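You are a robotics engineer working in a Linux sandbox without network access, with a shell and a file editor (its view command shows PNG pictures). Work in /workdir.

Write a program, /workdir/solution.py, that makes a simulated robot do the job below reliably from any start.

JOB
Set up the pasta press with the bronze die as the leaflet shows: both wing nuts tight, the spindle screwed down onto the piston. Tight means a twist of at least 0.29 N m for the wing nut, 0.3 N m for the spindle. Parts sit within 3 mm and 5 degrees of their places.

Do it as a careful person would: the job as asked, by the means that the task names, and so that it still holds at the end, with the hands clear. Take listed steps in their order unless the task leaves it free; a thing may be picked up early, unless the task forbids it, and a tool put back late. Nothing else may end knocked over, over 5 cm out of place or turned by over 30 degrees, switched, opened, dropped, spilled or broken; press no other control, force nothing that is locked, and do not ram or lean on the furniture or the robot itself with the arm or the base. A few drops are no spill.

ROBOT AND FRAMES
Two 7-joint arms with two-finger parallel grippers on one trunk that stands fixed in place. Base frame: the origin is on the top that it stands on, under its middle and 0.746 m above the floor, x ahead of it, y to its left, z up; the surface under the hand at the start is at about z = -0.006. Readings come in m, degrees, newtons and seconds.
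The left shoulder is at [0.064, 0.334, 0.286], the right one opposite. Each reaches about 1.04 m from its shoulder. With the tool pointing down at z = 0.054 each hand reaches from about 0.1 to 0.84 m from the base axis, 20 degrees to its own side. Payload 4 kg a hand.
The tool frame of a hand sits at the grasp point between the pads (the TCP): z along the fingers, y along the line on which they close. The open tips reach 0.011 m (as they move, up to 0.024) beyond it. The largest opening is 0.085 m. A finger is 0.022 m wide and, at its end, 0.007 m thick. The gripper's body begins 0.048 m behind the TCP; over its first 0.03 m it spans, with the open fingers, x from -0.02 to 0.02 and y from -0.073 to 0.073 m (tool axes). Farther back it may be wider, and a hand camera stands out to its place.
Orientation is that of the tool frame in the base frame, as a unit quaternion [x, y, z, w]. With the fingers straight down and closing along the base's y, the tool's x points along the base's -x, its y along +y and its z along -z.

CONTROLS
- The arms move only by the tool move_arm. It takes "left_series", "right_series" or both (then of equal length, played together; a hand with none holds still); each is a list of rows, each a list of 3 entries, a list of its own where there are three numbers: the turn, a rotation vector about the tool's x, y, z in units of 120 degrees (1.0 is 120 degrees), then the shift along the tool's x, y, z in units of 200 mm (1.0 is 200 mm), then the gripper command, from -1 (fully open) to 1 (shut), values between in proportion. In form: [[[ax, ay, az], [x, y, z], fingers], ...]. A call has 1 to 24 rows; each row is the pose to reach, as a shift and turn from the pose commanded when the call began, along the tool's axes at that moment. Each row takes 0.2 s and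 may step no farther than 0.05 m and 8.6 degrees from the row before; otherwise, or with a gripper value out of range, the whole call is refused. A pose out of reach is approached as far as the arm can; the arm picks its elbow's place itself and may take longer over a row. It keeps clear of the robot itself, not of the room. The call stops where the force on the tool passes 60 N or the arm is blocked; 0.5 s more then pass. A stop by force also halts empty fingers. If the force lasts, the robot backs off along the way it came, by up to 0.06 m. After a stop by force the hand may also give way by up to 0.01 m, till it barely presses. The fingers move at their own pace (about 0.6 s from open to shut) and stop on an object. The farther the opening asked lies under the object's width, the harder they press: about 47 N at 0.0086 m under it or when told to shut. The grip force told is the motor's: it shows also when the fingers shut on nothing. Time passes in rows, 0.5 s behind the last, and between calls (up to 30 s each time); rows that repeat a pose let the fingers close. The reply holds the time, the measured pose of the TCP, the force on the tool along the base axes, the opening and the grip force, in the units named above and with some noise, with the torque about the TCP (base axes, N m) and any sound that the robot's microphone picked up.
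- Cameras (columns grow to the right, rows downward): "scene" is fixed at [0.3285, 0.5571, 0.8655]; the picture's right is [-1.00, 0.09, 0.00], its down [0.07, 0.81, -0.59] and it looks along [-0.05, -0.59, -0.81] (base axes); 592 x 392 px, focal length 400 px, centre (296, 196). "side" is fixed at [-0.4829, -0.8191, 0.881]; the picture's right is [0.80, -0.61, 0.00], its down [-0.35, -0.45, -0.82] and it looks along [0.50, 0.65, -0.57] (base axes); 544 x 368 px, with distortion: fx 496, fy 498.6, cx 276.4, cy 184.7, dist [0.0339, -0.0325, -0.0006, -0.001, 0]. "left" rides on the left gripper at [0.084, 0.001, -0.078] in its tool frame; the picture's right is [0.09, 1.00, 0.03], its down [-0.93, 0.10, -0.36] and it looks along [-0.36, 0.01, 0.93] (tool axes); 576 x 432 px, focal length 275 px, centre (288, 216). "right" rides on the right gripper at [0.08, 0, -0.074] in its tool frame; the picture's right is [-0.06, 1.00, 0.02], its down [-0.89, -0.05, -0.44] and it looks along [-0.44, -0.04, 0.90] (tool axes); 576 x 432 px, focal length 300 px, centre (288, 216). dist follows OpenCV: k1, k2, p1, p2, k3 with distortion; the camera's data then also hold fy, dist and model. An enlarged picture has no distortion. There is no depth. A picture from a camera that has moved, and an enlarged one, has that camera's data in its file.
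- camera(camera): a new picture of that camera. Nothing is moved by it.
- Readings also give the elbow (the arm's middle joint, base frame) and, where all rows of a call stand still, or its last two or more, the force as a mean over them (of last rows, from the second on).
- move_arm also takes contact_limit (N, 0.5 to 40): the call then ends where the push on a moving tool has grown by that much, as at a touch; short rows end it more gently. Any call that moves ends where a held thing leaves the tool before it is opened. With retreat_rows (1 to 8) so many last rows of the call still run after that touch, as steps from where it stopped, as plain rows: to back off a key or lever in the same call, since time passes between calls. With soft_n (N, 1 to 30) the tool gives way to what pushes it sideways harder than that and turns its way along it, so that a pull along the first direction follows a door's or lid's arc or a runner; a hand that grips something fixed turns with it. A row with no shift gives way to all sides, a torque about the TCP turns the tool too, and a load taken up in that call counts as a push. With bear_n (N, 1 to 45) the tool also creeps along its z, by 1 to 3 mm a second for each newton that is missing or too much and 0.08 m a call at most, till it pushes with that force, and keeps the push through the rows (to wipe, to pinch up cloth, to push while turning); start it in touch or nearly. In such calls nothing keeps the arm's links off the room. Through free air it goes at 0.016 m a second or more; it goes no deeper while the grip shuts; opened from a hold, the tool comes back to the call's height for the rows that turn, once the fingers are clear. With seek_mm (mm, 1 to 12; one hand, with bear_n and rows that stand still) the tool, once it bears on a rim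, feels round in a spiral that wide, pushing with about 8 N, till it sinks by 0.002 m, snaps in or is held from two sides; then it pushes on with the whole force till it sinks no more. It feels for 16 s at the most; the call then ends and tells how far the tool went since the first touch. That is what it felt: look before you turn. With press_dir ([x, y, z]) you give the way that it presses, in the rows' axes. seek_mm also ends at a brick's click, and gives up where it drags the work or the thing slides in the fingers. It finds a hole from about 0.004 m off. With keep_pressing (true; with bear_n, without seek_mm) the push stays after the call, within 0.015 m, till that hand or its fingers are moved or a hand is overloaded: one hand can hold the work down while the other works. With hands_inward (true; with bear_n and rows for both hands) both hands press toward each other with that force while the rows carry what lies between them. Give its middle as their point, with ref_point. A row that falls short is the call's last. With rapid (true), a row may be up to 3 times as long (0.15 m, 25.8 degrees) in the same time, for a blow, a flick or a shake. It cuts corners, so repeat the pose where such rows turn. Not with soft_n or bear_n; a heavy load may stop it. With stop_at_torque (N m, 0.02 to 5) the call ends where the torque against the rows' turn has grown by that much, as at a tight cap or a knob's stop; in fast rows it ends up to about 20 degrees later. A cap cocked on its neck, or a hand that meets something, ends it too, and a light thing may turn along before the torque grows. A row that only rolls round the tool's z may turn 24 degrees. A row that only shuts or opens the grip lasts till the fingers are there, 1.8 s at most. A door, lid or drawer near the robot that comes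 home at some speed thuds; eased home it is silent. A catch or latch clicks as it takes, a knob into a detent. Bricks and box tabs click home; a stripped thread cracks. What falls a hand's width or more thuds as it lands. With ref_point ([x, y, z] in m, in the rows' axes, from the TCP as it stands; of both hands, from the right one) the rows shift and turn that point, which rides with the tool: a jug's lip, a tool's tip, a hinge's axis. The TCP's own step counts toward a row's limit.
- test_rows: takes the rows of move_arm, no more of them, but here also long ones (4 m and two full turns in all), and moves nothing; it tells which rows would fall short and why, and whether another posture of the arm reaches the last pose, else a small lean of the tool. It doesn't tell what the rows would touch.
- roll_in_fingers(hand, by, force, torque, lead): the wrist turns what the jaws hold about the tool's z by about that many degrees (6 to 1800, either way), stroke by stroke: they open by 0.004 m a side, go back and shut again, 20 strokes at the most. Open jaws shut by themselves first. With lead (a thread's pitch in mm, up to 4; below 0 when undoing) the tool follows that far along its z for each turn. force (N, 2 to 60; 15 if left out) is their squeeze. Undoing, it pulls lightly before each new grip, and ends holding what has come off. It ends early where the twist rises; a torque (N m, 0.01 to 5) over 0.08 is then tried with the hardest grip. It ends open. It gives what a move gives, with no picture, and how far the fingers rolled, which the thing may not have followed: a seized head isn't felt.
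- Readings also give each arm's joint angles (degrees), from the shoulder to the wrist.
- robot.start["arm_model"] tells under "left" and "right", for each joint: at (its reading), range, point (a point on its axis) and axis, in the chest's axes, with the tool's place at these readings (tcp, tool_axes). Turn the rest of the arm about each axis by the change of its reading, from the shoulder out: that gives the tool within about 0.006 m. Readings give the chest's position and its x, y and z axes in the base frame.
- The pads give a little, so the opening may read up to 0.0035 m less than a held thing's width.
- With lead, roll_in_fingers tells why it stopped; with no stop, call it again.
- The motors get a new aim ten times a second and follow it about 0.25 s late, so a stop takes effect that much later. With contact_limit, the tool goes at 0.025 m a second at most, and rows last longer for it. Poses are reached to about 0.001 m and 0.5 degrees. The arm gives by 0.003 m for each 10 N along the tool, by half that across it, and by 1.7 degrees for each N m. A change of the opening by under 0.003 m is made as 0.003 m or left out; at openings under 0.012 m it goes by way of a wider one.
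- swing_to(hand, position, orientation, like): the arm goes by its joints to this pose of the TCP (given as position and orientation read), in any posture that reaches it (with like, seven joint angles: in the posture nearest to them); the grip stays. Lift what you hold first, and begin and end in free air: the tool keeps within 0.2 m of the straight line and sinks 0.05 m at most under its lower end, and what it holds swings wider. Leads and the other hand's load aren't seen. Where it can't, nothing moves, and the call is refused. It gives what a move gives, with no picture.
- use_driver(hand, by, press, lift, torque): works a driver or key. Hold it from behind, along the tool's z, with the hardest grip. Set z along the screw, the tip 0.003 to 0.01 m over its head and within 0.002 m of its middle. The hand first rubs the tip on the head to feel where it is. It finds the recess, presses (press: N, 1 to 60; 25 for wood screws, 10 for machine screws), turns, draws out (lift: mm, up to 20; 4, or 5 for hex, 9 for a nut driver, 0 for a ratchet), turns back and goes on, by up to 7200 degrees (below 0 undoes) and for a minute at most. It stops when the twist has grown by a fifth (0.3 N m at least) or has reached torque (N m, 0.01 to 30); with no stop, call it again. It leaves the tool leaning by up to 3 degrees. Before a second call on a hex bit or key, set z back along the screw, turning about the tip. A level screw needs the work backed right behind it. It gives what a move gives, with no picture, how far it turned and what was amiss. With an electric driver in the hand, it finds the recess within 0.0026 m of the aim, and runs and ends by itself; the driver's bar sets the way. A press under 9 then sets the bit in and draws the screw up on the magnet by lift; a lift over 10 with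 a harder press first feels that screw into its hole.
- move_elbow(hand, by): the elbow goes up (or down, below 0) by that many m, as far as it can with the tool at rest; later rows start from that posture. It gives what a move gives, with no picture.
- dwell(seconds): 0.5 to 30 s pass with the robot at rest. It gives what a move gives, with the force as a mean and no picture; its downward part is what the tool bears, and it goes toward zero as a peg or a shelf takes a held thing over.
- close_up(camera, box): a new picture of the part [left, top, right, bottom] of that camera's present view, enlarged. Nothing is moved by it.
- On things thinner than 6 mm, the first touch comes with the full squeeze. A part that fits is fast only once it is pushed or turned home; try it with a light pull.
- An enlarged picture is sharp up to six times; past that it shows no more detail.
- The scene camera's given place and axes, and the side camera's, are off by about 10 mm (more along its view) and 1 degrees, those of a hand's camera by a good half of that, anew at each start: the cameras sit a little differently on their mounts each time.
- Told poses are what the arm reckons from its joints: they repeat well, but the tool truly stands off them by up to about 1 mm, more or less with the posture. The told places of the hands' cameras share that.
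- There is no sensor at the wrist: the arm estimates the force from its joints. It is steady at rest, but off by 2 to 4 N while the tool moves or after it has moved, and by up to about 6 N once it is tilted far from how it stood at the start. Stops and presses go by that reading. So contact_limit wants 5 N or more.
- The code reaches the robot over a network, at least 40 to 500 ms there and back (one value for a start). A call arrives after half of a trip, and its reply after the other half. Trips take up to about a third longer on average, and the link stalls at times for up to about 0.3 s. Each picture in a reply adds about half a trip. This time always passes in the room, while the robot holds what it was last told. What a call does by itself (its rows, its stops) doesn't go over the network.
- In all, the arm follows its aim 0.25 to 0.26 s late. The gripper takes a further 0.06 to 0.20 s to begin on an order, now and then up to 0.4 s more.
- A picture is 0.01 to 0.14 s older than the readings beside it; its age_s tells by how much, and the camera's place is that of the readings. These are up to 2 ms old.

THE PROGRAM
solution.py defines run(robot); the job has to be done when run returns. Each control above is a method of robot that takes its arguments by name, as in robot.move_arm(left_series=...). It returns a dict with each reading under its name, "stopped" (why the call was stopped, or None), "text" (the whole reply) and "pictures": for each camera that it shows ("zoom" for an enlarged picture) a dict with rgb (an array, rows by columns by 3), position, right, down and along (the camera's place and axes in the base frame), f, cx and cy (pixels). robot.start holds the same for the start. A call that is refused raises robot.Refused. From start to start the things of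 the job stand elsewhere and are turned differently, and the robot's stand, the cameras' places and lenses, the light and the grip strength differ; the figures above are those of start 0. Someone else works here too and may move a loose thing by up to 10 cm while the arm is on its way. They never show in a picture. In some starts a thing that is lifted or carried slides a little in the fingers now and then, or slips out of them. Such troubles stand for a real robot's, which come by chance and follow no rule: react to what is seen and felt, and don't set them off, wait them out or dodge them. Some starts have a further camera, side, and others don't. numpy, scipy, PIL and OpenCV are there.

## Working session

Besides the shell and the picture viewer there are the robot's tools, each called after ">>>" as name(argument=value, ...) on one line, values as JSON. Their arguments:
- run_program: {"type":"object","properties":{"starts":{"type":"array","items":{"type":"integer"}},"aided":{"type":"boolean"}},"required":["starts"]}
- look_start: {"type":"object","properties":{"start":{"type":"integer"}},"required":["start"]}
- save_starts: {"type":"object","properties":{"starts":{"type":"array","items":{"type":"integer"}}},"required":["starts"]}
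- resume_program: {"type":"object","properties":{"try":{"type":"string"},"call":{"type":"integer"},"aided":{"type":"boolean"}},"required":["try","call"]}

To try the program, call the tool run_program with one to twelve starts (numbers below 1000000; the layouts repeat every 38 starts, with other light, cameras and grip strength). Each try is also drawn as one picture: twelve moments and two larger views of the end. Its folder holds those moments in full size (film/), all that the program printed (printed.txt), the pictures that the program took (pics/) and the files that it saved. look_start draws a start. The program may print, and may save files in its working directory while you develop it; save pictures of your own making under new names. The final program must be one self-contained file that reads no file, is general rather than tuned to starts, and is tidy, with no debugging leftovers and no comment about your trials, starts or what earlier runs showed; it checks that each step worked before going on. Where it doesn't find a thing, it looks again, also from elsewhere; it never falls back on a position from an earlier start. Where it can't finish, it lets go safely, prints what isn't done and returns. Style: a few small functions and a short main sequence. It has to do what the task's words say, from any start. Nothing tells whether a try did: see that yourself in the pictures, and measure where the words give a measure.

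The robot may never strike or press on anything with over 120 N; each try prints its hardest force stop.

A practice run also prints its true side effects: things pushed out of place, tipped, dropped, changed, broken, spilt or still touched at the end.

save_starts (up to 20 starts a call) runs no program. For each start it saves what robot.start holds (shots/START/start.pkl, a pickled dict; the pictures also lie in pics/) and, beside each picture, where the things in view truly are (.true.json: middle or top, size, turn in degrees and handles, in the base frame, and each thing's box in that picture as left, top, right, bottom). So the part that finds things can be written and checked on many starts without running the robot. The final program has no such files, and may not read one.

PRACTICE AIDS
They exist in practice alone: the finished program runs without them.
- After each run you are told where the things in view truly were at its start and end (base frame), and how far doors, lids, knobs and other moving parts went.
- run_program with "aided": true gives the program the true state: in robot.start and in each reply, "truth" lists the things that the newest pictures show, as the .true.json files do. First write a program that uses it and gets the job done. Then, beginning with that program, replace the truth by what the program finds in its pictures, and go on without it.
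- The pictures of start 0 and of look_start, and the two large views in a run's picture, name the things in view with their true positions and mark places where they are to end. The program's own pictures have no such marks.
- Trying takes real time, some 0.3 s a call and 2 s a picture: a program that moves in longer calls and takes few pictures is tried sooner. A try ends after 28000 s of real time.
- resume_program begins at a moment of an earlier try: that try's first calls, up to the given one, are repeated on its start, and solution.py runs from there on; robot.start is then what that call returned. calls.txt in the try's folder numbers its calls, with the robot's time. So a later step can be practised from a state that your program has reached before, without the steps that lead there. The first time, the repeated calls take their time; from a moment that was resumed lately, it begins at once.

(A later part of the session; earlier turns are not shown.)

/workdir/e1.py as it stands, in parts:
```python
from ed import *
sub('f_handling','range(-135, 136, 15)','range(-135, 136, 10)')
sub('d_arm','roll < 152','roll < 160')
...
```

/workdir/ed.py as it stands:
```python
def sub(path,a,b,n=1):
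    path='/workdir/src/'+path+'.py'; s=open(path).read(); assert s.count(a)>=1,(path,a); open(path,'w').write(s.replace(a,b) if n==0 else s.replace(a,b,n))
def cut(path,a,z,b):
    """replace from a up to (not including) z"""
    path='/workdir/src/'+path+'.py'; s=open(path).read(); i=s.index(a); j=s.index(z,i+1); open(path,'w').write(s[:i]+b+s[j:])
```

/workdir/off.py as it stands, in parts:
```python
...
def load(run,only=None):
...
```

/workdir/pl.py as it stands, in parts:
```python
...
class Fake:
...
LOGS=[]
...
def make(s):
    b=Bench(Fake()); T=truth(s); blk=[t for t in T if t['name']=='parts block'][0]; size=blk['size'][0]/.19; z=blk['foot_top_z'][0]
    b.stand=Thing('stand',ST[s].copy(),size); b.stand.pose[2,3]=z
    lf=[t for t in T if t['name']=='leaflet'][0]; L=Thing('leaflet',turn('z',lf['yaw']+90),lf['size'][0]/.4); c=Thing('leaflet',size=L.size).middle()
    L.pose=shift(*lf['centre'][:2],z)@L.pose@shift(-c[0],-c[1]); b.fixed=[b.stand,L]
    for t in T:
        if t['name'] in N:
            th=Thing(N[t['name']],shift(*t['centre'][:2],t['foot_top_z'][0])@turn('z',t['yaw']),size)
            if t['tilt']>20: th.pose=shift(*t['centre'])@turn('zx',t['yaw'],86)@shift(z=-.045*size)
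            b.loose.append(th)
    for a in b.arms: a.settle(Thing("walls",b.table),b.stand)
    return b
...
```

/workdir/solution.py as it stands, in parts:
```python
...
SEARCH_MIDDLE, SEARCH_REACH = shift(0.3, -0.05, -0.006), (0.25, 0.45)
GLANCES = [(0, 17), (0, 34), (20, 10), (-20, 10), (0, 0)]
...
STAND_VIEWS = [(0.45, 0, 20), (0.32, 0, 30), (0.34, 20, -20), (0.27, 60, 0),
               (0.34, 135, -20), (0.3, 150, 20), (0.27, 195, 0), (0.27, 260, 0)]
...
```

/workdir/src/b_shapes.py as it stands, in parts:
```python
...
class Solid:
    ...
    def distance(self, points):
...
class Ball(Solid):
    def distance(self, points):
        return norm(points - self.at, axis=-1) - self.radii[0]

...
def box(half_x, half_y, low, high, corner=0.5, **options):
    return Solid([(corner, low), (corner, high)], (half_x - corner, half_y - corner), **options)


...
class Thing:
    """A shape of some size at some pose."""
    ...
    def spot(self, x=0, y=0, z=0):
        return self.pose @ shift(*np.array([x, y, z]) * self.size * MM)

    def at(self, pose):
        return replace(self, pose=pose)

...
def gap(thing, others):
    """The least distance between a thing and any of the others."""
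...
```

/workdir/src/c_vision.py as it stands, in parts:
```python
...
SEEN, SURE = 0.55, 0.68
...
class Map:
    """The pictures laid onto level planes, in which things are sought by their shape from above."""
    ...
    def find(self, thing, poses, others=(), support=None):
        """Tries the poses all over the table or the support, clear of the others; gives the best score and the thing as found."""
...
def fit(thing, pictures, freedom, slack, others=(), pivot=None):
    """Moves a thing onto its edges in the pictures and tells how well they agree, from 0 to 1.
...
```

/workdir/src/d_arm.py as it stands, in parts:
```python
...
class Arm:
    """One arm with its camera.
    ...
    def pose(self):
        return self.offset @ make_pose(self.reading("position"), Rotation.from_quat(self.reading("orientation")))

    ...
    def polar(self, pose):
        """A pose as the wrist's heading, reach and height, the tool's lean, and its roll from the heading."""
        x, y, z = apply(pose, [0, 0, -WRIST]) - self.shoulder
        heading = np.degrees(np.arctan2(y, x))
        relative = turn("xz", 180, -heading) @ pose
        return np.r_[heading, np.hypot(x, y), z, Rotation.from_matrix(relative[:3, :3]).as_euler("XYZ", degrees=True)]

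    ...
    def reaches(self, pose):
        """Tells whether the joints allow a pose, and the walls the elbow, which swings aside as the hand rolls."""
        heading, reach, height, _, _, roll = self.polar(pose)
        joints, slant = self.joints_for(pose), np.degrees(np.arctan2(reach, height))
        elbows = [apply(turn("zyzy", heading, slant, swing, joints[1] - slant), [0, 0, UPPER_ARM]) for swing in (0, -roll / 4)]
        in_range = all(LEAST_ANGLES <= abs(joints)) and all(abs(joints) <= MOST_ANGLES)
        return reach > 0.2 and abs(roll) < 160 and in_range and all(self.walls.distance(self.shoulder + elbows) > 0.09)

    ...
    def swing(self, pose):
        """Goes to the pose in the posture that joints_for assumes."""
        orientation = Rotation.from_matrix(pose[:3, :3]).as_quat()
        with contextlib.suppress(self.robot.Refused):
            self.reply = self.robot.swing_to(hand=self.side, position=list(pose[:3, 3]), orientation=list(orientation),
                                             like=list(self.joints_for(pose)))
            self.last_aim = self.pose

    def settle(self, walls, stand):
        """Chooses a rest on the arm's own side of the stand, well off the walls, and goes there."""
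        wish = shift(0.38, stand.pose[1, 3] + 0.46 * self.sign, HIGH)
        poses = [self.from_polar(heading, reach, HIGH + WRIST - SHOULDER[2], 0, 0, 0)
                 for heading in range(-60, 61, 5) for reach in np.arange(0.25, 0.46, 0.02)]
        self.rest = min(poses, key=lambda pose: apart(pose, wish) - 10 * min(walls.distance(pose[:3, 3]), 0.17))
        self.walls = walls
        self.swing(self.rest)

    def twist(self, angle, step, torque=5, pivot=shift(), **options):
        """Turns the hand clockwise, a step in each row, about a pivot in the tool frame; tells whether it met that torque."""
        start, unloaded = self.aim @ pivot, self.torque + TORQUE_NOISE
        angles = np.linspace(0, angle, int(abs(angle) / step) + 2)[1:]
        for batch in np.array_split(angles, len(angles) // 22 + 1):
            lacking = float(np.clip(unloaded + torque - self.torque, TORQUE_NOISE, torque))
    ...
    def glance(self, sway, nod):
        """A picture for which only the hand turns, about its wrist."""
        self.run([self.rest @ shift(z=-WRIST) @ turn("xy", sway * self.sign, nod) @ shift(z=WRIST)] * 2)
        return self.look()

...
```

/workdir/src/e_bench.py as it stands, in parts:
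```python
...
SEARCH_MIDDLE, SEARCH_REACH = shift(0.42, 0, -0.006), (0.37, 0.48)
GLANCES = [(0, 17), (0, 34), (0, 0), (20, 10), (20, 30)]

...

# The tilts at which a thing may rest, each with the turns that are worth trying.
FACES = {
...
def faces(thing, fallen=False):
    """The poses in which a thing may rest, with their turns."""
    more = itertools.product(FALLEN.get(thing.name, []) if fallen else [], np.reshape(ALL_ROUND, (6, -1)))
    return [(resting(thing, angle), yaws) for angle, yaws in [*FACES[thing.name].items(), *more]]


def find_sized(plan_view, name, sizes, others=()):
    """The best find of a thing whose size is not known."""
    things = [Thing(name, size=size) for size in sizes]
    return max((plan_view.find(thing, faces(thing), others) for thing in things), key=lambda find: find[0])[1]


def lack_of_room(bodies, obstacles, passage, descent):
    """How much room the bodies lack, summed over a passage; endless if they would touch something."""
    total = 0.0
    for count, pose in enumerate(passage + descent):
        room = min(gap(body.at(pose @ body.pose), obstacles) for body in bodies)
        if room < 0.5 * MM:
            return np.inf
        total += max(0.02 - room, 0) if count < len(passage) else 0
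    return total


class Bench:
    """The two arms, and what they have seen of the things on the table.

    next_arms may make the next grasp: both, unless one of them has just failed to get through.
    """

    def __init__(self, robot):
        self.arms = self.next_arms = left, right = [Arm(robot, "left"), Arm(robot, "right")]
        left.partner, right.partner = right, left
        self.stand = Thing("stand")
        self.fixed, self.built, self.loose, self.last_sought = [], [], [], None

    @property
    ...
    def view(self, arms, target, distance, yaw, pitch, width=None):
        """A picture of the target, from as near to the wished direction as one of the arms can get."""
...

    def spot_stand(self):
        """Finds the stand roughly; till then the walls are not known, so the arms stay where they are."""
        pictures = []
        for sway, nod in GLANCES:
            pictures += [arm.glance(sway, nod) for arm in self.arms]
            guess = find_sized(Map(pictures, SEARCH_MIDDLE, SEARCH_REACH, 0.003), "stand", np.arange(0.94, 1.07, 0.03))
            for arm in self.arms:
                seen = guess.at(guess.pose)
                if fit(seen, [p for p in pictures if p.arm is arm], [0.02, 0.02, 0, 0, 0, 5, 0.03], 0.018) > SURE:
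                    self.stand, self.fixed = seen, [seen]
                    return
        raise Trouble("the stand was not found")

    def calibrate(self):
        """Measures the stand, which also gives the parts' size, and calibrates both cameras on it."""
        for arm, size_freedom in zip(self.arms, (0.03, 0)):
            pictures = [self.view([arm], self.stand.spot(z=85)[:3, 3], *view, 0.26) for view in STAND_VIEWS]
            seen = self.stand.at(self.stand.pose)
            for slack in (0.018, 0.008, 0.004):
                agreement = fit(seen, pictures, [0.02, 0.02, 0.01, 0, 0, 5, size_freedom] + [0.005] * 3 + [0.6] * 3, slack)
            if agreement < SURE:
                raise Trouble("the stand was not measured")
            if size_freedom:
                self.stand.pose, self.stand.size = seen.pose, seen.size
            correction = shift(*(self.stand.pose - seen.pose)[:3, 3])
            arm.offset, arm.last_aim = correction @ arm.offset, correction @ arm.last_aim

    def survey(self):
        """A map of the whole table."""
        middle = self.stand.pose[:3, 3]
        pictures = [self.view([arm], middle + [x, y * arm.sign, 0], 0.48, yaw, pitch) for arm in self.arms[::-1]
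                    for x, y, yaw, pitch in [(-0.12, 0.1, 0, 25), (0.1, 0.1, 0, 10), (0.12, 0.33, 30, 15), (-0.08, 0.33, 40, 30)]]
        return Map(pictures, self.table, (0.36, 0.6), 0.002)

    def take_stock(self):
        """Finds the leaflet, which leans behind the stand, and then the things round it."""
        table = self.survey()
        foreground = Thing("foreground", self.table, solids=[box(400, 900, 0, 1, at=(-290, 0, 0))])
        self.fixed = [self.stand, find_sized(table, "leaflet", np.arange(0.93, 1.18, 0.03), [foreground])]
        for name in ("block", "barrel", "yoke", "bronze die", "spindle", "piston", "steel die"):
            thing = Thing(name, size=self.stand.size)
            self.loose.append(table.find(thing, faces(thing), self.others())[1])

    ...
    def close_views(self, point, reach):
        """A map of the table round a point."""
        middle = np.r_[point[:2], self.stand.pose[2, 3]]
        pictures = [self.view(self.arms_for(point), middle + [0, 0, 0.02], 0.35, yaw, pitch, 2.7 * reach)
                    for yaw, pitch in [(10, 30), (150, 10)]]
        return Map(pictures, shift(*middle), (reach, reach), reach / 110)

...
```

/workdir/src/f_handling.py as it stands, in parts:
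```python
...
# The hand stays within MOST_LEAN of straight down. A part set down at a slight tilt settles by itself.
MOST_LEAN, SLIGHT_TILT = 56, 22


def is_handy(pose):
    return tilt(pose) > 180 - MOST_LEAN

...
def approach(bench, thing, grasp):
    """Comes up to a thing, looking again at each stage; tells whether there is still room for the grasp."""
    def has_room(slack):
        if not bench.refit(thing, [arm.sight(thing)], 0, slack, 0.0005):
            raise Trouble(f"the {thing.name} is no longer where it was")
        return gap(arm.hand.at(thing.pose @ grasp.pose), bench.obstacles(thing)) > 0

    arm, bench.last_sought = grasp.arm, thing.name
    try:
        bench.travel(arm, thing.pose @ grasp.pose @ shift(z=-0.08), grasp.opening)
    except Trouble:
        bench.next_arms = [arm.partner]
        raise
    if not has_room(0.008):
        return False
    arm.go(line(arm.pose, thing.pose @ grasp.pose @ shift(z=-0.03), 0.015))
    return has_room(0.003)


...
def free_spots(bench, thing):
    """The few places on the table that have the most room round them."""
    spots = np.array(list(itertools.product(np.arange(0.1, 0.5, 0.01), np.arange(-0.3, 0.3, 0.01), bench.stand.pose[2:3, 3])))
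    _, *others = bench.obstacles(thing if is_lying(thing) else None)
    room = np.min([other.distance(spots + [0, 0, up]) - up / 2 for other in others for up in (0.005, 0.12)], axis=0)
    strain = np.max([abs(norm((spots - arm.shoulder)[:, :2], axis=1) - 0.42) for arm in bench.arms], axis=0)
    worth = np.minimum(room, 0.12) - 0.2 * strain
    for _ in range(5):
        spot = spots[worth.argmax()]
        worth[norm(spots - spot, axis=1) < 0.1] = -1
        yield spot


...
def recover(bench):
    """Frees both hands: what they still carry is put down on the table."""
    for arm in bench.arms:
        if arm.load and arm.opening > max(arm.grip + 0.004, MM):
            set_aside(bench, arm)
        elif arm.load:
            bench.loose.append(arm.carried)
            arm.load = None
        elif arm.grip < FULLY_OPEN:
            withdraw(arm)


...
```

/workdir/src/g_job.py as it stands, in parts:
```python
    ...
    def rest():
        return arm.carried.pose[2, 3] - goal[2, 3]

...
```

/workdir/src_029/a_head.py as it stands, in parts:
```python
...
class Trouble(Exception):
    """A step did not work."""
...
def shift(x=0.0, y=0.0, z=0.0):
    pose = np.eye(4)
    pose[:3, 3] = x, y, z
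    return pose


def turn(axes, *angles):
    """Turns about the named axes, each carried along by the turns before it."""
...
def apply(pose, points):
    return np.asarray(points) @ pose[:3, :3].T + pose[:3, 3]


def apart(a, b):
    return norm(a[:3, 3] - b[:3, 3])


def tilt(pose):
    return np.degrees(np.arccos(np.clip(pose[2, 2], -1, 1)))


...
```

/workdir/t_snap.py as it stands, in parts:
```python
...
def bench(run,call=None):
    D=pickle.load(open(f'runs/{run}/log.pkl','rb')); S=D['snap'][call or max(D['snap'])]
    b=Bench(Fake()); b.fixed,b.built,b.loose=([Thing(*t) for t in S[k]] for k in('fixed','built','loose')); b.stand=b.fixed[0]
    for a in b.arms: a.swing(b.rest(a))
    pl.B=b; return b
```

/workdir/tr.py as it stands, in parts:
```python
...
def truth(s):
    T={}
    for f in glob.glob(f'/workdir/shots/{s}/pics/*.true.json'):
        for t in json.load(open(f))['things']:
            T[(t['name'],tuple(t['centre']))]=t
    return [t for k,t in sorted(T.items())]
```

```bash
cd /workdir && export OMP_NUM_THREADS=1 && python3 - <<'E'
from ed import *
sub('e_bench','GLANCES = [(0, 17), (0, 34), (0, 0), (20, 10), (20, 30)]','GLANCES = [(0, 0), (0, 17), (0, 34), (20, 25), (20, -5)]')
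cut('e_bench','def find_sized','def lack_of_room','''def find_sized(plan_view, name, sizes, others=()):
    """The best score and find of a thing whose size is not known."""
    things = [Thing(name, size=size) for size in sizes]
    return max((plan_view.find(thing, faces(thing), others) for thing in things), key=lambda find: find[0])


''')
cut('e_bench','    def spot_stand','    def calibrate','''    def spot_stand(self):
        """Finds the stand roughly; till then the walls are not known, so the arms stay where they are."""
        pictures = []
        for sway, nod in GLANCES:
            pictures += [arm.glance(sway, nod) for arm in self.arms]
            _, guess = find_sized(Map(pictures, SEARCH_MIDDLE, SEARCH_REACH, 0.003), "stand", np.arange(0.94, 1.07, 0.03))
            for picture in pictures:
                self.stand = guess.at(guess.pose)
                if fit(self.stand, [picture], [0.02, 0.02, 0, 0, 0, 5, 0.03], 0.018) > SURE:
                    return self.orient_stand(pictures)
        raise Trouble("the stand was not found")

    def orient_stand(self, pictures):
        """Tells the stand's back from its front: there leans the leaflet, and it never faces the robot."""
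        def score(pose):
            self.stand.pose = pose
            return self.find_leaflet(self.table_map(pictures))[0] if self.table[0, 0] > -0.5 else -1

        self.stand.pose = max([self.stand.pose, self.stand.pose @ turn("z", 180)], key=score)
        self.fixed = [self.stand]

''')
cut('e_bench','    def survey','        for name in ("block"','''    def table_map(self, pictures):
        return Map(pictures, self.table, (0.36, 0.6), 0.002)

    def survey(self):
        """A new map of the whole table."""
        return self.table_map([self.view([arm, arm.partner], apply(self.table, [x, y * arm.sign, 0]), 0.48, yaw, pitch)
                               for arm in self.arms[::-1] for x, y, yaw, pitch in TABLE_VIEWS])

    def find_leaflet(self, table):
        foreground = Thing("foreground", self.table, solids=[box(400, 900, 0, 1, at=(-290, 0, 0))])
        return find_sized(table, "leaflet", np.arange(0.93, 1.18, 0.03), [foreground])

    def take_stock(self):
        """Finds the things round the stand."""
        table = self.survey()
        self.fixed = [self.stand, self.find_leaflet(table)[1]]
''')
sub('e_bench','''# The tilts at which a thing may rest''','''# The places round the stand, on one half of the table, at which a camera looks, with its yaws and pitches.
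TABLE_VIEWS = [(-0.12, 0.1, 0, 25), (0.1, 0.1, 0, 10), (0.12, 0.33, 30, 15), (-0.08, 0.33, 40, 30)]

# The tilts at which a thing may rest''')
sub('f_handling','''    worth = np.minimum(room, 0.12) - 0.2 * strain''','''    from_edge = apply(inv(bench.table), spots)[:, 0] - FRONT_EDGE
    worth = np.minimum(room, from_edge).clip(max=0.12) - 0.2 * strain''')
sub('f_handling','''MOST_LEAN, SLIGHT_TILT = 56, 22
''','''MOST_LEAN, SLIGHT_TILT = 56, 22

# Where the table ends before the stand.
FRONT_EDGE = -0.35
''')
E
cat > t_room.py <<'E'
"""views possible for any table heading/offset?"""
from pl import *
import pl
def one(a):
    x,y,h=a; b=Bench(Fake()); pl.B=b; b.stand=Thing('stand',shift(x,y,-.005)@turn('z',90+h)); W=Thing('walls',b.table)
    if gap(Thing('trunk'),[W])<.02: return f"{a} skip"
    b.fixed=[b.stand,Thing('leaflet',b.table@shift(.2,-.06),1.1)]; LOGS.clear(); t0=time.time()
    def look(arm,*a):
        p=arm.polar(arm.pose); c=arm.pose@arm.mount; LOGS.append(f"{arm.side[0]}(r{p[5]:.0f} s{180-tilt(c):.0f} az{np.degrees(np.arctan2(c[1,2],c[0,2])):.0f})")
    Arm.look=look
    for arm in b.arms: arm.settle(W,b.stand)
    out=f"{a} rest "+' '.join(f"{(arm.rest[:2,3]*100).round()}{'' if arm.reaches(arm.rest) else '!'} {gap(arm.hand,[W]):.2f}" for arm in b.arms)
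    for arm in b.arms:
        for v in STAND_VIEWS:
            try: b.view([arm],b.stand.spot(z=85)[:3,3],*v)
            except Trouble as e: out+=f' FAIL {arm.side} {v} {e}'
    off.Map=lambda *a:None; LOGS.append('\n    survey')
    try: b.survey()
    except Trouble as e: out+=f' FAIL survey {e}'
    LOGS.append('\n    close')
    for p in [(-.1,-.33,0),(.1,-.3,0),(.1,.3,0),(-.15,.3,0),(0,-.45,0)]:
        try: b.close_views(apply(b.table,p),.12)
        except Trouble as e: out+=f' FAIL close {p} {e}'
    return out+' '+' '.join(LOGS)+f' {time.time()-t0:.0f}s'
if __name__=='__main__':
    for r in Pool(2).imap(one,[(.28,0,0),(.289,-.114,52),(.506,-.045,86),(.532,-.046,84.5),(.52,0,95),(.5,.04,-86),(.55,0,-95),(.42,-.1,70),(.58,-.03,88)]):
        if r: print(r,flush=True)
E
time python3 t_room.py
```

```text
(0.28, 0, 0) rest [39. 45.] 0.13 [ 39. -45.] 0.23 l(r127 s11 az3) l(r140 s9 az176) l(r73 s41 az21) l(r62 s21 az62) l(r-7 s41 az136) l(r-42 s2 az175) l(r-69 s21 az-163) l(r-135 s21 az-98) r(r-131 s7 az-20) r(r-137 s4 az-149) r(r-70 s46 az-23) r(r-59 s26 az-65) r(r6 s46 az-138) r(r37 s7 az-170) r(r65 s26 az160) r(r133 s26 az95) 
    survey r(r-133 s3 az-61) r(r-140 s16 az-8) r(r-150 s11 az-41) r(r-151 s7 az-60) l(r139 s4 az170) l(r145 s11 az3) l(r154 s6 az36) l(r158 s2 az65) 
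    close r(r-150 s4 az141) r(r-15 s36 az-154) r(r-154 s4 az-179) r(r-29 s16 az-158) l(r154 s2 az55) l(r31 s11 az153) r(r-107 s14 az179) l(r4 s31 az151) r(r154 s7 az-10) r(r-65 s16 az-158) 3s
(0.289, -0.114, 52) rest [30. 22.] 0.09 [ 40. -57.] 0.65 FAIL close (0.1, 0.3, 0) the right arm finds no clear way l(r120 s11 az3) l(r132 s9 az176) l(r82 s31 az21) l(r56 s21 az62) l(r-14 s31 az136) l(r-46 s2 az175) l(r-76 s21 az-163) l(r-142 s21 az-98) r(r-143 s7 az-20) r(r-149 s4 az-149) r(r-71 s46 az-23) r(r-70 s26 az-65) r(r-2 s46 az-138) r(r13 s16 az-158) r(r51 s26 az160) r(r118 s26 az95) 
    survey r(r-155 s3 az-81) r(r-144 s16 az-8) r(r-132 s21 az-36) r(r-149 s7 az-60) l(r118 s4 az170) l(r127 s11 az3) l(r135 s4 az-160) l(r61 s2 az65) 
    close r(r-158 s16 az-38) r(r-42 s16 az-158) r(r-160 s7 az-30) r(r-21 s16 az-158) l(r101 s9 az-174) l(r-83 s11 az153) r(r-155 s16 az-38) r(r-39 s16 az-158) 5s
(0.506, -0.045, 86) rest [31. 24.]! 0.09 [ 38. -52.] 0.51 FAIL left (0.45, 0, 20) the left arm finds no clear way FAIL left (0.32, 0, 30) the left arm finds no clear way (fly 21 leaflet unreach 2) l(r97 s41 az21) l(r79 s21 az62) l(r5 s21 az137) l(r-14 s2 az175) l(r-54 s21 az-163) l(r-119 s21 az-98) (fly 75 leaflet unreach 3) r(r-137 s26 az-5) r(r-148 s16 az-8) r(r-99 s46 az-23) r(r-83 s26 az-65) r(r-12 s26 az-140) r(r2 s7 az-170) r(r44 s26 az160) r(r109 s26 az95) 
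    survey r(r-159 s21 az-6) r(r-137 s26 az-5) r(r-153 s41 az7) r(r-74 s14 az69) (fly 8 leaflet unreach 2) l(r122 s16 az2) l(r144 s11 az3) l(r60 s26 az31) l(r84 s2 az65) 
    close (fly 21 leaflet unreach 4) r(r-82 s14 az79) r(r-29 s4 az61) (fly 62 flour bags unreach 2) l(r44 s9 az-54) l(r12 s2 az175) l(r149 s9 az166) l(r-25 s21 az152) (fly 21 leaflet unreach 4) r(r-145 s4 az-159) r(r11 s26 az-155) r(r-65 s24 az56) r(r-27 s14 az39) 5s
(0.532, -0.046, 84.5) rest [42. 23.] 0.09 [ 38. -52.] 0.50 l(r136 s21 az2) l(r125 s11 az23) l(r99 s41 az21) l(r80 s21 az62) l(r6 s21 az137) l(r-11 s2 az175) l(r-52 s21 az-163) l(r-118 s21 az-98) r(r-139 s26 az-5) r(r-149 s16 az-8) r(r-101 s46 az-23) r(r-85 s26 az-65) r(r-14 s26 az-140) r(r-0 s7 az-170) r(r42 s26 az160) r(r107 s26 az95) 
    survey r(r-138 s21 az-26) r(r-139 s26 az-5) r(r-156 s41 az7) r(r-75 s14 az69) l(r124 s16 az2) l(r146 s11 az3) l(r65 s26 az31) l(r101 s9 az-144) 
    close r(r-88 s24 az76) r(r-30 s4 az61) l(r44 s9 az-54) l(r14 s9 az-34) l(r152 s9 az166) l(r-20 s21 az152) r(r-145 s4 az-159) r(r14 s16 az-158) r(r-65 s24 az56) r(r-29 s14 az39) 2s
(0.52, 0, 95) rest [44. 26.] 0.09 [ 39. -45.] 0.43 FAIL left (0.45, 0, 20) the left arm finds no clear way FAIL left (0.32, 0, 30) the left arm finds no clear way FAIL close (-0.1, -0.33, 0) the left arm finds no clear way l(r101 s41 az21) l(r83 s21 az62) l(r9 s21 az137) l(r-8 s2 az175) l(r-49 s21 az-163) l(r-115 s21 az-98) r(r-134 s26 az-5) r(r-145 s16 az-8) r(r-98 s46 az-23) r(r-81 s26 az-65) r(r-10 s26 az-140) r(r6 s7 az-170) r(r47 s26 az160) r(r112 s26 az95) 
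    survey r(r-154 s21 az-6) r(r-132 s26 az-5) r(r-146 s41 az7) r(r-67 s14 az69) l(r126 s16 az2) l(r80 s41 az21) l(r45 s26 az51) l(r100 s9 az-144) 
    close l(r44 s2 az155) l(r20 s2 az175) l(r148 s9 az166) l(r-25 s21 az152) r(r-147 s4 az-159) r(r9 s16 az-158) l(r54 s19 az-52) l(r24 s19 az-32) 7s
(0.5, 0.04, -86) rest [38. 52.] 0.65 [ 42. -23.] 0.09 l(r141 s21 az2) l(r149 s11 az3) l(r101 s41 az21) l(r85 s21 az62) l(r11 s21 az137) l(r-4 s2 az175) l(r-47 s21 az-163) l(r-112 s21 az-98) r(r-130 s26 az-5) r(r-140 s16 az-8) r(r-94 s46 az-23) r(r-76 s26 az-65) r(r-6 s26 az-140) r(r12 s7 az-170) r(r51 s26 az160) r(r117 s26 az95) 
    survey r(r-117 s21 az-6) r(r-146 s7 az-20) r(r-54 s31 az-34) r(r-93 s4 az171) l(r140 s16 az22) l(r140 s21 az2) l(r155 s36 az-9) l(r67 s9 az-64) 
    close r(r-113 s4 az-159) r(r48 s16 az-158) r(r-146 s4 az-139) r(r21 s26 az-155) r(r-43 s4 az81) r(r-15 s4 az61) l(r81 s9 az-74) l(r28 s2 az175) r(r-109 s4 az-159) r(r64 s16 az-158) 3s
(0.55, 0, -95) skip
(0.42, -0.1, 70) rest [30. 22.] 0.11 [ 38. -55.] 0.72 l(r123 s21 az2) l(r134 s11 az3) l(r87 s41 az21) l(r69 s21 az62) l(r-4 s21 az137) l(r-28 s2 az175) l(r-64 s21 az-163) l(r-129 s21 az-98) r(r-144 s16 az-8) r(r-152 s7 az-20) r(r-91 s46 az-23) r(r-82 s26 az-65) r(r-10 s36 az-139) r(r1 s7 az-170) r(r43 s26 az160) r(r108 s26 az95) 
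    survey r(r-149 s11 az-31) r(r-146 s16 az-8) r(r-142 s31 az-14) r(r-126 s26 az-45) l(r111 s16 az2) l(r136 s11 az3) l(r53 s26 az31) l(r76 s2 az65) 
    close r(r-147 s16 az-38) r(r-30 s16 az-158) r(r-148 s26 az-15) r(r-16 s7 az-170) l(r77 s21 az32) l(r-29 s21 az152) l(r109 s9 az-174) l(r-63 s11 az153) r(r-62 s4 az81) r(r-38 s4 az61) 2s
(0.58, -0.03, 88) skip
real	0m14.122s
user	0m26.530s
sys	0m0.059s
```

```bash
cd /workdir && cat t_elbow.py; grep -h '^END' runs/06[5-8]*/printed.txt; ls runs/06[5-8]* -d
```

```text
from off import *
import os
R=[]
for d in sorted(glob.glob('runs/06[78]*')):
    L=pickle.load(open(f'{d}/log.pkl','rb'))
    S=list(L['snap'].values())[0]; st=Thing(*S['fixed'][0]); W=Thing('walls',st.pose@turn('z',-90))
    robot=types.SimpleNamespace(start=L['start']); arms={s:Arm(robot,s) for s in('left','right')}
    Arm.swing=lambda *a:None
    for a in arms.values(): a.settle(W,st)
    for n,p in enumerate(L['pics']):
        if n<4: continue
        a=arms[p['side']]; a.reply=p['reply']; e=a.reading('elbow')
        h,r,z,lx,ly,roll=a.polar(a.pose); slant=np.degrees(np.arctan2(r,z))
        v=apply(inv(turn('zy',h,slant)),e-a.shoulder); sw=np.degrees(np.arctan2(-v[1],-v[0]))
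        R.append((a.sign,sw,roll,h-a.polar(a.rest)[0],lx,ly,r,W.distance(e),n,int(d.split('start')[1])))
    del L
np.save('/tmp/elb.npy',R)
END c1148 t1775 r1922 cpu304 mem339
END c843 t1597 r1577 cpu183 mem327
END c992 t1704 r1724 cpu229 mem343
END c1110 t1721 r1797 cpu258 mem332
END (0.212, 'left', 806) c955 t1674 r2243 cpu299 mem336
END (0.258, 'left', 109) c960 t1888 r2276 cpu238 mem336
END (0.072, 'left', 115) c914 t1799 r2240 cpu257 mem336
END (0.265, 'right', 651) c818 t1458 r1881 cpu212 mem340
END (0.198, 'left', 900) c1049 t1832 r2382 cpu313 mem338
END (0.251, 'left', 189) c953 t1669 r2102 cpu220 mem334
END (0.112, 'left', 118) c947 t1664 r2106 cpu233 mem334
END (0.185, 'left', 113) c1026 t1753 r2248 cpu258 mem324
END (0.226, 'right', 732) c888 t1621 r1849 cpu176 mem329
END (0.278, 'left', 784) c982 t2018 r2266 cpu190 mem330
END (0.066, 'left', 266) c1248 t2130 r2212 cpu263 mem332
END (0.219, 'left', 113) c873 t1607 r1812 cpu161 mem324
runs/065_start21
runs/065_start23
runs/065_start26
runs/065_start59
runs/067_start101
runs/067_start102
runs/067_start135
runs/067_start153
runs/067_start155
runs/067_start160
runs/067_start164
runs/067_start99
runs/068_start114
runs/068_start119
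runs/068_start126
runs/068_start131
```

```bash
cd /workdir && export OMP_NUM_THREADS=1 && (ls /tmp/elb.npy || python3 t_elbow.py) && python3 - <<'E'
import numpy as np
R=np.load('/tmp/elb.npy'); np.set_printoptions(suppress=True,precision=2,linewidth=200)
# sign, swing, roll, heading change, lx, ly, reach, wall, n, start
for s in (135,114):
    print(s)
    for r in R[(R[:,9]==s)&(R[:,0]==1)][:26]: print('  sw %4.0f roll %4.0f dh %4.0f lx %3.0f ly %3.0f reach %.2f wall %.2f n%d'%tuple(r[1:9]))
for lo,hi in ((.2,.3),(.3,.4),(.4,.5),(.5,.75)):
    m=(R[:,6]>=lo)&(R[:,6]<hi); A=np.c_[R[m][:,[2,3,4]],R[m,0]]; c=np.linalg.lstsq(A,R[m,1],rcond=None)[0]; print(lo,hi,m.sum(),c,(R[m,1]-A@c).std().round(1))
E
```

```text
/tmp/elb.npy
135
  sw   -9 roll   72 dh  -64 lx  19 ly  -6 reach 0.50 wall 0.35 n4
  sw   -5 roll   55 dh  -40 lx  -0 ly  -0 reach 0.49 wall 0.31 n5
  sw    4 roll  -16 dh  -36 lx  -3 ly -10 reach 0.63 wall 0.37 n6
  sw    4 roll  -49 dh  -52 lx  15 ly  13 reach 0.39 wall 0.28 n7
  sw   13 roll  -76 dh  -36 lx  -0 ly  -0 reach 0.52 wall 0.37 n8
  sw   22 roll -140 dh  -35 lx  -0 ly  -0 reach 0.50 wall 0.37 n9
  sw  -10 roll  132 dh  -20 lx -18 ly -17 reach 0.44 wall 0.21 n22
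  sw  -10 roll  139 dh  -16 lx  -7 ly  -8 reach 0.48 wall 0.21 n23
  sw    1 roll  112 dh  -13 lx   4 ly   2 reach 0.26 wall 0.15 n24
  sw   17 roll   54 dh  -41 lx  -0 ly   0 reach 0.19 wall 0.07 n25
  sw  -14 roll   -0 dh  -59 lx   0 ly  -0 reach 0.46 wall 0.36 n38
  sw  -14 roll   -0 dh  -59 lx   0 ly  -0 reach 0.46 wall 0.38 n39
  sw  -14 roll   -0 dh  -59 lx   0 ly  -0 reach 0.46 wall 0.37 n40
  sw  -14 roll   21 dh  -38 lx   0 ly  -0 reach 0.50 wall 0.29 n41
  sw  -14 roll   21 dh  -38 lx   0 ly  -0 reach 0.50 wall 0.29 n42
  sw  -14 roll   21 dh  -38 lx   0 ly  -0 reach 0.50 wall 0.29 n43
  sw   -4 roll  -56 dh  -31 lx  -8 ly  -6 reach 0.56 wall 0.30 n44
  sw  -24 roll  108 dh  -47 lx  10 ly   3 reach 0.45 wall 0.25 n45
  sw   -2 roll   31 dh    1 lx   7 ly -13 reach 0.27 wall 0.19 n54
  sw   -2 roll   32 dh    2 lx   8 ly -13 reach 0.26 wall 0.18 n55
  sw   -2 roll   32 dh    3 lx   8 ly -13 reach 0.25 wall 0.18 n56
  sw   -3 roll  -41 dh  -14 lx  -9 ly -12 reach 0.44 wall 0.22 n57
  sw   -4 roll  -41 dh  -14 lx  -9 ly -12 reach 0.44 wall 0.22 n58
  sw   -6 roll   -2 dh  -22 lx   0 ly  -0 reach 0.38 wall 0.23 n59
  sw   -6 roll   -2 dh  -22 lx   0 ly  -0 reach 0.38 wall 0.24 n60
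  sw   -6 roll   -2 dh  -22 lx   0 ly  -0 reach 0.38 wall 0.24 n61
114
  sw  -12 roll   67 dh -124 lx  18 ly  -8 reach 0.36 wall 0.49 n4
  sw   -8 roll   62 dh  -88 lx   0 ly   0 reach 0.35 wall 0.44 n5
  sw   -8 roll   -6 dh  -80 lx  -2 ly -20 reach 0.57 wall 0.46 n6
  sw    2 roll  -41 dh  -99 lx  13 ly  16 reach 0.22 wall 0.36 n7
  sw   -2 roll  -66 dh  -81 lx  -0 ly  -0 reach 0.35 wall 0.45 n8
  sw   -1 roll -131 dh  -82 lx   0 ly   0 reach 0.32 wall 0.44 n9
  sw   -2 roll  143 dh  -64 lx -15 ly -20 reach 0.31 wall 0.41 n22
  sw   -7 roll  150 dh  -60 lx  -5 ly  -8 reach 0.35 wall 0.40 n23
  sw    1 roll  156 dh  -23 lx  -2 ly  -4 reach 0.27 wall 0.43 n24
  sw   -3 roll  151 dh   23 lx -10 ly -18 reach 0.23 wall 0.47 n25
  sw   -6 roll    2 dh  -34 lx   0 ly  -0 reach 0.35 wall 0.38 n48
  sw   -7 roll    2 dh  -34 lx   0 ly  -0 reach 0.35 wall 0.37 n49
  sw   -7 roll    2 dh  -34 lx   0 ly  -0 reach 0.35 wall 0.37 n50
  sw  -14 roll   -3 dh  -84 lx   0 ly  -0 reach 0.33 wall 0.45 n51
  sw  -14 roll   -3 dh  -85 lx   0 ly  -0 reach 0.33 wall 0.47 n52
  sw  -14 roll   -3 dh  -85 lx   0 ly  -0 reach 0.33 wall 0.47 n53
  sw  -11 roll  -44 dh  -73 lx  -7 ly  -8 reach 0.40 wall 0.45 n54
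  sw  -15 roll  110 dh -100 lx   9 ly   3 reach 0.29 wall 0.41 n55
  sw  -12 roll    6 dh  -59 lx  -0 ly  -0 reach 0.38 wall 0.43 n56
  sw  -11 roll    6 dh  -60 lx  -0 ly  -0 reach 0.38 wall 0.44 n57
  sw  -12 roll    6 dh  -60 lx  -0 ly  -0 reach 0.38 wall 0.44 n58
  sw  -10 roll   -3 dh  -84 lx  -0 ly   0 reach 0.33 wall 0.44 n59
  sw  -11 roll   -3 dh  -84 lx  -0 ly   0 reach 0.33 wall 0.45 n60
  sw  -11 roll   -3 dh  -84 lx  -0 ly   0 reach 0.33 wall 0.45 n61
  sw   -8 roll  -43 dh  -73 lx  -7 ly  -7 reach 0.39 wall 0.45 n62
  sw   -4 roll  110 dh -100 lx   9 ly   4 reach 0.28 wall 0.41 n63
0.2 0.3 397 [-0.1  -0.05 -0.79 -3.7 ] 24.3
0.3 0.4 580 [-0.14  0.02 -0.21 -5.62] 19.9
0.4 0.5 486 [-0.12  0.17  0.5   0.87] 20.1
0.5 0.75 241 [-0.14  0.12  0.26 -6.18] 12.5
```

```bash
cd /workdir && export OMP_NUM_THREADS=1 && python3 - <<'E'
from ed import *
sub('d_arm','''        self.rest = min(poses, key=lambda pose: apart(pose, wish) - 10 * min(walls.distance(pose[:3, 3]), 0.17))
        self.walls = walls
        self.swing(self.rest)
''','''        self.walls = walls
        self.rest = min(poses, key=lambda p: apart(p, wish) - 10 * min(walls.distance(p[:3, 3]), 0.17) - self.reaches(p))
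        self.swing(self.rest)

    @property
    def has_elbow_room(self):
        return self.walls.distance(self.shoulder + [0.1, 0, 0]) > 0.16
''')
sub('e_bench','''    """The two arms, and what they have seen of the things on the table.

    next_arms may make the next grasp: both, unless one of them has just failed to get through.
''','''    """The working arms, and what they have seen of the things on the table.

    next_arms may make the next grasp: all, unless one of them has just failed to get through.
''')
sub('e_bench','''    def calibrate(self):
        """Measures the stand, which also gives the parts' size, and calibrates both cameras on it."""''','''    def settle_arms(self):
        """Brings the arms to their rests. An arm that stands close beside a wall stays there."""
        for arm in self.arms:
            arm.settle(Thing("walls", self.table), self.stand)
        self.arms = self.next_arms = [arm for arm in self.arms if arm.has_elbow_room] or self.arms

    def calibrate(self):
        """Measures the stand, which also gives the parts' size, and calibrates the cameras on it."""''')
cut('e_bench','    def survey','    def find_leaflet','''    def survey(self):
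        """A new map of the whole table, each half seen by the arm on that side."""
        return self.table_map([self.view(self.arms[::side], apply(self.table, [x, y * side, 0]), 0.48, yaw, pitch)
                               for side in (-1, 1) for x, y, yaw, pitch in TABLE_VIEWS])

''')
sub('f_handling','bench.next_arms = [arm.partner]','bench.next_arms = [other for other in bench.arms if other is not arm] or bench.arms')
sub('g_job','''    for arm in bench.arms:
        arm.settle(Thing("walls", bench.table), bench.stand)
''','''    bench.settle_arms()
''')
E
sed -i 's/    for arm in b.arms: arm.settle(W,b.stand)/    A=b.arms; b.settle_arms()/; s/{gap(arm.hand,\[W\]):.2f}" for arm in b.arms/{gap(arm.hand,[W]):.2f} room {W.distance(arm.shoulder+[.1,0,0]):.3f}" for arm in A/' t_room.py
sed -i 's/    for a in b.arms: a.settle(Thing("walls",b.table),b.stand)/    b.settle_arms()/' pl.py
python3 t_room.py; python3 - <<'E'
from pl import *
for s in (0,1,2,3):
    T=truth(s); B=[t for t in T if t['name']=='parts block'][0]; P=shift(*B['centre'])@turn('z',B['yaw'])
    print(s,B,[apply(inv(P),t['centre']).round(3) for t in T if t['name']=='wing nut'])
for s in range(28,38): print(s,[t['name'][:9] for t in truth(s)])
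print(truth(33)[4],truth(33)[6])
E
```

```text
(0.28, 0, 0) rest [39. 45.] 0.13 room 0.330 [ 39. -45.] 0.23 room 0.560 l(r127 s11 az3) l(r140 s9 az176) l(r73 s41 az21) l(r62 s21 az62) l(r-7 s41 az136) l(r-42 s2 az175) l(r-69 s21 az-163) l(r-135 s21 az-98) r(r-131 s7 az-20) r(r-137 s4 az-149) r(r-70 s46 az-23) r(r-59 s26 az-65) r(r6 s46 az-138) r(r37 s7 az-170) r(r65 s26 az160) r(r133 s26 az95) 
    survey r(r-133 s3 az-61) r(r-140 s16 az-8) r(r-150 s11 az-41) r(r-151 s7 az-60) l(r139 s4 az170) l(r145 s11 az3) l(r154 s6 az36) l(r158 s2 az65) 
    close r(r-150 s4 az141) r(r-15 s36 az-154) r(r-154 s4 az-179) r(r-29 s16 az-158) l(r154 s2 az55) l(r31 s11 az153) r(r-107 s14 az179) l(r4 s31 az151) r(r154 s7 az-10) r(r-65 s16 az-158) 3s
(0.289, -0.114, 52) rest [30. 22.] 0.09 room 0.170 [ 40. -57.] 0.65 room 0.690 FAIL close (0.1, 0.3, 0) the right arm finds no clear way l(r120 s11 az3) l(r132 s9 az176) l(r82 s31 az21) l(r56 s21 az62) l(r-14 s31 az136) l(r-46 s2 az175) l(r-76 s21 az-163) l(r-142 s21 az-98) r(r-143 s7 az-20) r(r-149 s4 az-149) r(r-71 s46 az-23) r(r-70 s26 az-65) r(r-2 s46 az-138) r(r13 s16 az-158) r(r51 s26 az160) r(r118 s26 az95) 
    survey r(r-155 s3 az-81) r(r-144 s16 az-8) r(r-132 s21 az-36) r(r-149 s7 az-60) l(r118 s4 az170) l(r127 s11 az3) l(r135 s4 az-160) l(r61 s2 az65) 
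    close r(r-158 s16 az-38) r(r-42 s16 az-158) r(r-160 s7 az-30) r(r-21 s16 az-158) l(r101 s9 az-174) l(r-83 s11 az153) r(r-155 s16 az-38) r(r-39 s16 az-158) 5s
(0.506, -0.045, 86) rest [33. 23.] 0.10 room 0.090 [ 38. -52.] 0.51 room 0.335 r(r-137 s26 az-5) r(r-148 s16 az-8) r(r-99 s46 az-23) r(r-83 s26 az-65) r(r-12 s26 az-140) r(r2 s7 az-170) r(r44 s26 az160) r(r109 s26 az95) 
    survey r(r-159 s21 az-6) r(r-137 s26 az-5) r(r-153 s41 az7) r(r-74 s14 az69) r(r-153 s11 az-11) r(r-129 s16 az-8) r(r-82 s11 az-41) r(r-117 s4 az171) 
    close r(r-82 s14 az79) r(r-29 s4 az61) r(r-69 s14 az79) r(r-8 s4 az61) r(r-120 s4 az-159) r(r40 s16 az-158) r(r-145 s4 az-159) r(r11 s26 az-155) r(r-65 s24 az56) r(r-27 s14 az39) 5s
(0.532, -0.046, 84.5) rest [42. 23.] 0.09 room 0.101 [ 38. -52.] 0.50 room 0.317 r(r-139 s26 az-5) r(r-149 s16 az-8) r(r-101 s46 az-23) r(r-85 s26 az-65) r(r-14 s26 az-140) r(r-0 s7 az-170) r(r42 s26 az160) r(r107 s26 az95) 
    survey r(r-138 s21 az-26) r(r-139 s26 az-5) r(r-156 s41 az7) r(r-75 s14 az69) r(r-154 s11 az-11) r(r-131 s16 az-8) r(r-85 s11 az-41) r(r-117 s4 az171) 
    close r(r-88 s24 az76) r(r-30 s4 az61) r(r-69 s14 az79) r(r-10 s4 az61) r(r-121 s4 az-159) r(r37 s16 az-158) r(r-145 s4 az-159) r(r14 s16 az-158) r(r-65 s24 az56) r(r-29 s14 az39) 5s
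(0.52, 0, 95) rest [44. 26.] 0.09 room 0.080 [ 39. -45.] 0.43 room 0.273 r(r-134 s26 az-5) r(r-145 s16 az-8) r(r-98 s46 az-23) r(r-81 s26 az-65) r(r-10 s26 az-140) r(r6 s7 az-170) r(r47 s26 az160) r(r112 s26 az95) 
    survey r(r-154 s21 az-6) r(r-132 s26 az-5) r(r-146 s41 az7) r(r-67 s14 az69) r(r-151 s11 az-11) r(r-127 s16 az-8) r(r-82 s11 az-41) r(r-119 s4 az171) 
    close r(r-82 s24 az76) r(r-20 s4 az61) r(r-62 s14 az79) r(r1 s4 az61) r(r-120 s4 az-159) r(r40 s16 az-158) r(r-147 s4 az-159) r(r9 s16 az-158) r(r-56 s24 az56) r(r-16 s14 az39) 6s
(0.5, 0.04, -86) rest [38. 52.] 0.65 room 0.753 [ 42. -23.] 0.09 room 0.095 l(r141 s21 az2) l(r149 s11 az3) l(r101 s41 az21) l(r85 s21 az62) l(r11 s21 az137) l(r-4 s2 az175) l(r-47 s21 az-163) l(r-112 s21 az-98) 
    survey l(r156 s6 az6) l(r133 s11 az3) l(r87 s6 az36) l(r123 s9 az-144) l(r140 s16 az22) l(r140 s21 az2) l(r155 s36 az-9) l(r67 s9 az-64) 
    close l(r139 s9 az-174) l(r-28 s21 az152) l(r122 s9 az-174) l(r-45 s11 az153) l(r62 s9 az-74) l(r7 s9 az-34) l(r81 s9 az-74) l(r28 s2 az175) l(r116 s9 az-174) l(r-71 s11 az153) 4s
(0.55, 0, -95) skip
(0.42, -0.1, 70) rest [30. 22.] 0.11 room 0.125 [ 38. -55.] 0.72 room 0.494 r(r-144 s16 az-8) r(r-152 s7 az-20) r(r-91 s46 az-23) r(r-82 s26 az-65) r(r-10 s36 az-139) r(r1 s7 az-170) r(r43 s26 az160) r(r108 s26 az95) 
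    survey r(r-149 s11 az-31) r(r-146 s16 az-8) r(r-142 s31 az-14) r(r-126 s26 az-45) r(r-154 s3 az-61) r(r-127 s16 az-8) r(r-77 s11 az-41) r(r-103 s4 az171) 
    close r(r-147 s16 az-38) r(r-30 s16 az-158) r(r-148 s26 az-15) r(r-16 s7 az-170) r(r-115 s4 az-159) r(r46 s16 az-158) r(r-130 s4 az-159) r(r35 s26 az-155) r(r-62 s4 az81) r(r-38 s4 az61) 10s
(0.58, -0.03, 88) skip
0 {'name': 'parts block', 'centre': [0.245, -0.209, 0.014], 'size': [0.181, 0.061, 0.04], 'yaw': -75.0, 'tilt': 0, 'foot_top_z': [-0.006, 0.034], 'box': [31, 24, 171, 95]} [array([ 0.072, -0.021,  0.023]), array([ 0.027, -0.004,  0.023])]
1 {'name': 'parts block', 'centre': [0.276, -0.362, 0.02], 'size': [0.194, 0.065, 0.043], 'yaw': -94.0, 'tilt': 0, 'foot_top_z': [-0.001, 0.041]} [array([ 0.085, -0.003,  0.025]), array([ 0.035, -0.006,  0.025])]
2 {'name': 'parts block', 'centre': [0.434, -0.263, 0.012], 'size': [0.191, 0.064, 0.042], 'yaw': -83.0, 'tilt': 0, 'foot_top_z': [-0.009, 0.033], 'box': [0, 68, 81, 121]} [array([ 0.024, -0.007,  0.024]), array([ 0.089, -0.014,  0.024])]
3 {'name': 'parts block', 'centre': [0.343, -0.16, 0.013], 'size': [0.178, 0.06, 0.039], 'yaw': -92.0, 'tilt': 0, 'foot_top_z': [-0.007, 0.033]} [array([ 0.072, -0.011,  0.023]), array([-0.008, -0.003,  0.023])]
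28 ['bronze di', 'flour bag', 'flour bag', 'leaflet', 'loaded ba', 'parts blo', 'piston', 'spindle', 'steel rib', 'wing nut', 'wing nut', 'yoke']
29 ['bronze di', 'flour bag', 'leaflet', 'loaded ba', 'parts blo', 'piston', 'spindle', 'steel rib', 'wing nut', 'wing nut', 'yoke']
30 ['bronze di', 'flour bag', 'leaflet', 'loaded ba', 'parts blo', 'piston', 'spindle', 'steel rib', 'wing nut', 'wing nut', 'yoke']
31 ['bronze di', 'flour bag', 'leaflet', 'loaded ba', 'parts blo', 'piston', 'spindle', 'steel rib', 'wing nut', 'wing nut', 'yoke']
32 ['bronze di', 'leaflet', 'loaded ba', 'parts blo', 'piston', 'spindle', 'steel rib', 'wing nut', 'wing nut', 'yoke']
33 ['bronze di', 'leaflet', 'loaded ba', 'piston', 'spindle', 'steel rib', 'wing nut', 'wing nut', 'yoke']
34 ['bronze di', 'leaflet', 'loaded ba', 'piston', 'spindle', 'steel rib', 'wing nut', 'wing nut', 'yoke']
35 ['almond bi', 'bronze di', 'flour bag', 'flour bag', 'leaflet', 'loaded ba', 'piston', 'spindle', 'wing nut', 'wing nut', 'yoke']
36 ['bronze di', 'flour bag', 'leaflet', 'loaded ba', 'parts blo', 'piston', 'spindle', 'steel rib', 'wing nut', 'wing nut', 'yoke']
37 ['bronze di', 'leaflet', 'loaded ba', 'parts blo', 'piston', 'spindle', 'steel rib', 'wing nut', 'wing nut', 'yoke']
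{'name': 'spindle', 'centre': [0.451, 0.076, 0.004], 'size': [0.098, 0.026, 0.09], 'yaw': 178.0, 'tilt': 86, 'foot_top_z': [-0.013, 0.02], 'box': [226, 148, 279, 201]} {'name': 'wing nut', 'centre': [0.819, -0.09, 0.038], 'size': [0.042, 0.017, 0.023], 'yaw': -70.0, 'tilt': 0, 'foot_top_z': [0.027, 0.05], 'box': [178, 324, 195, 337]}
```

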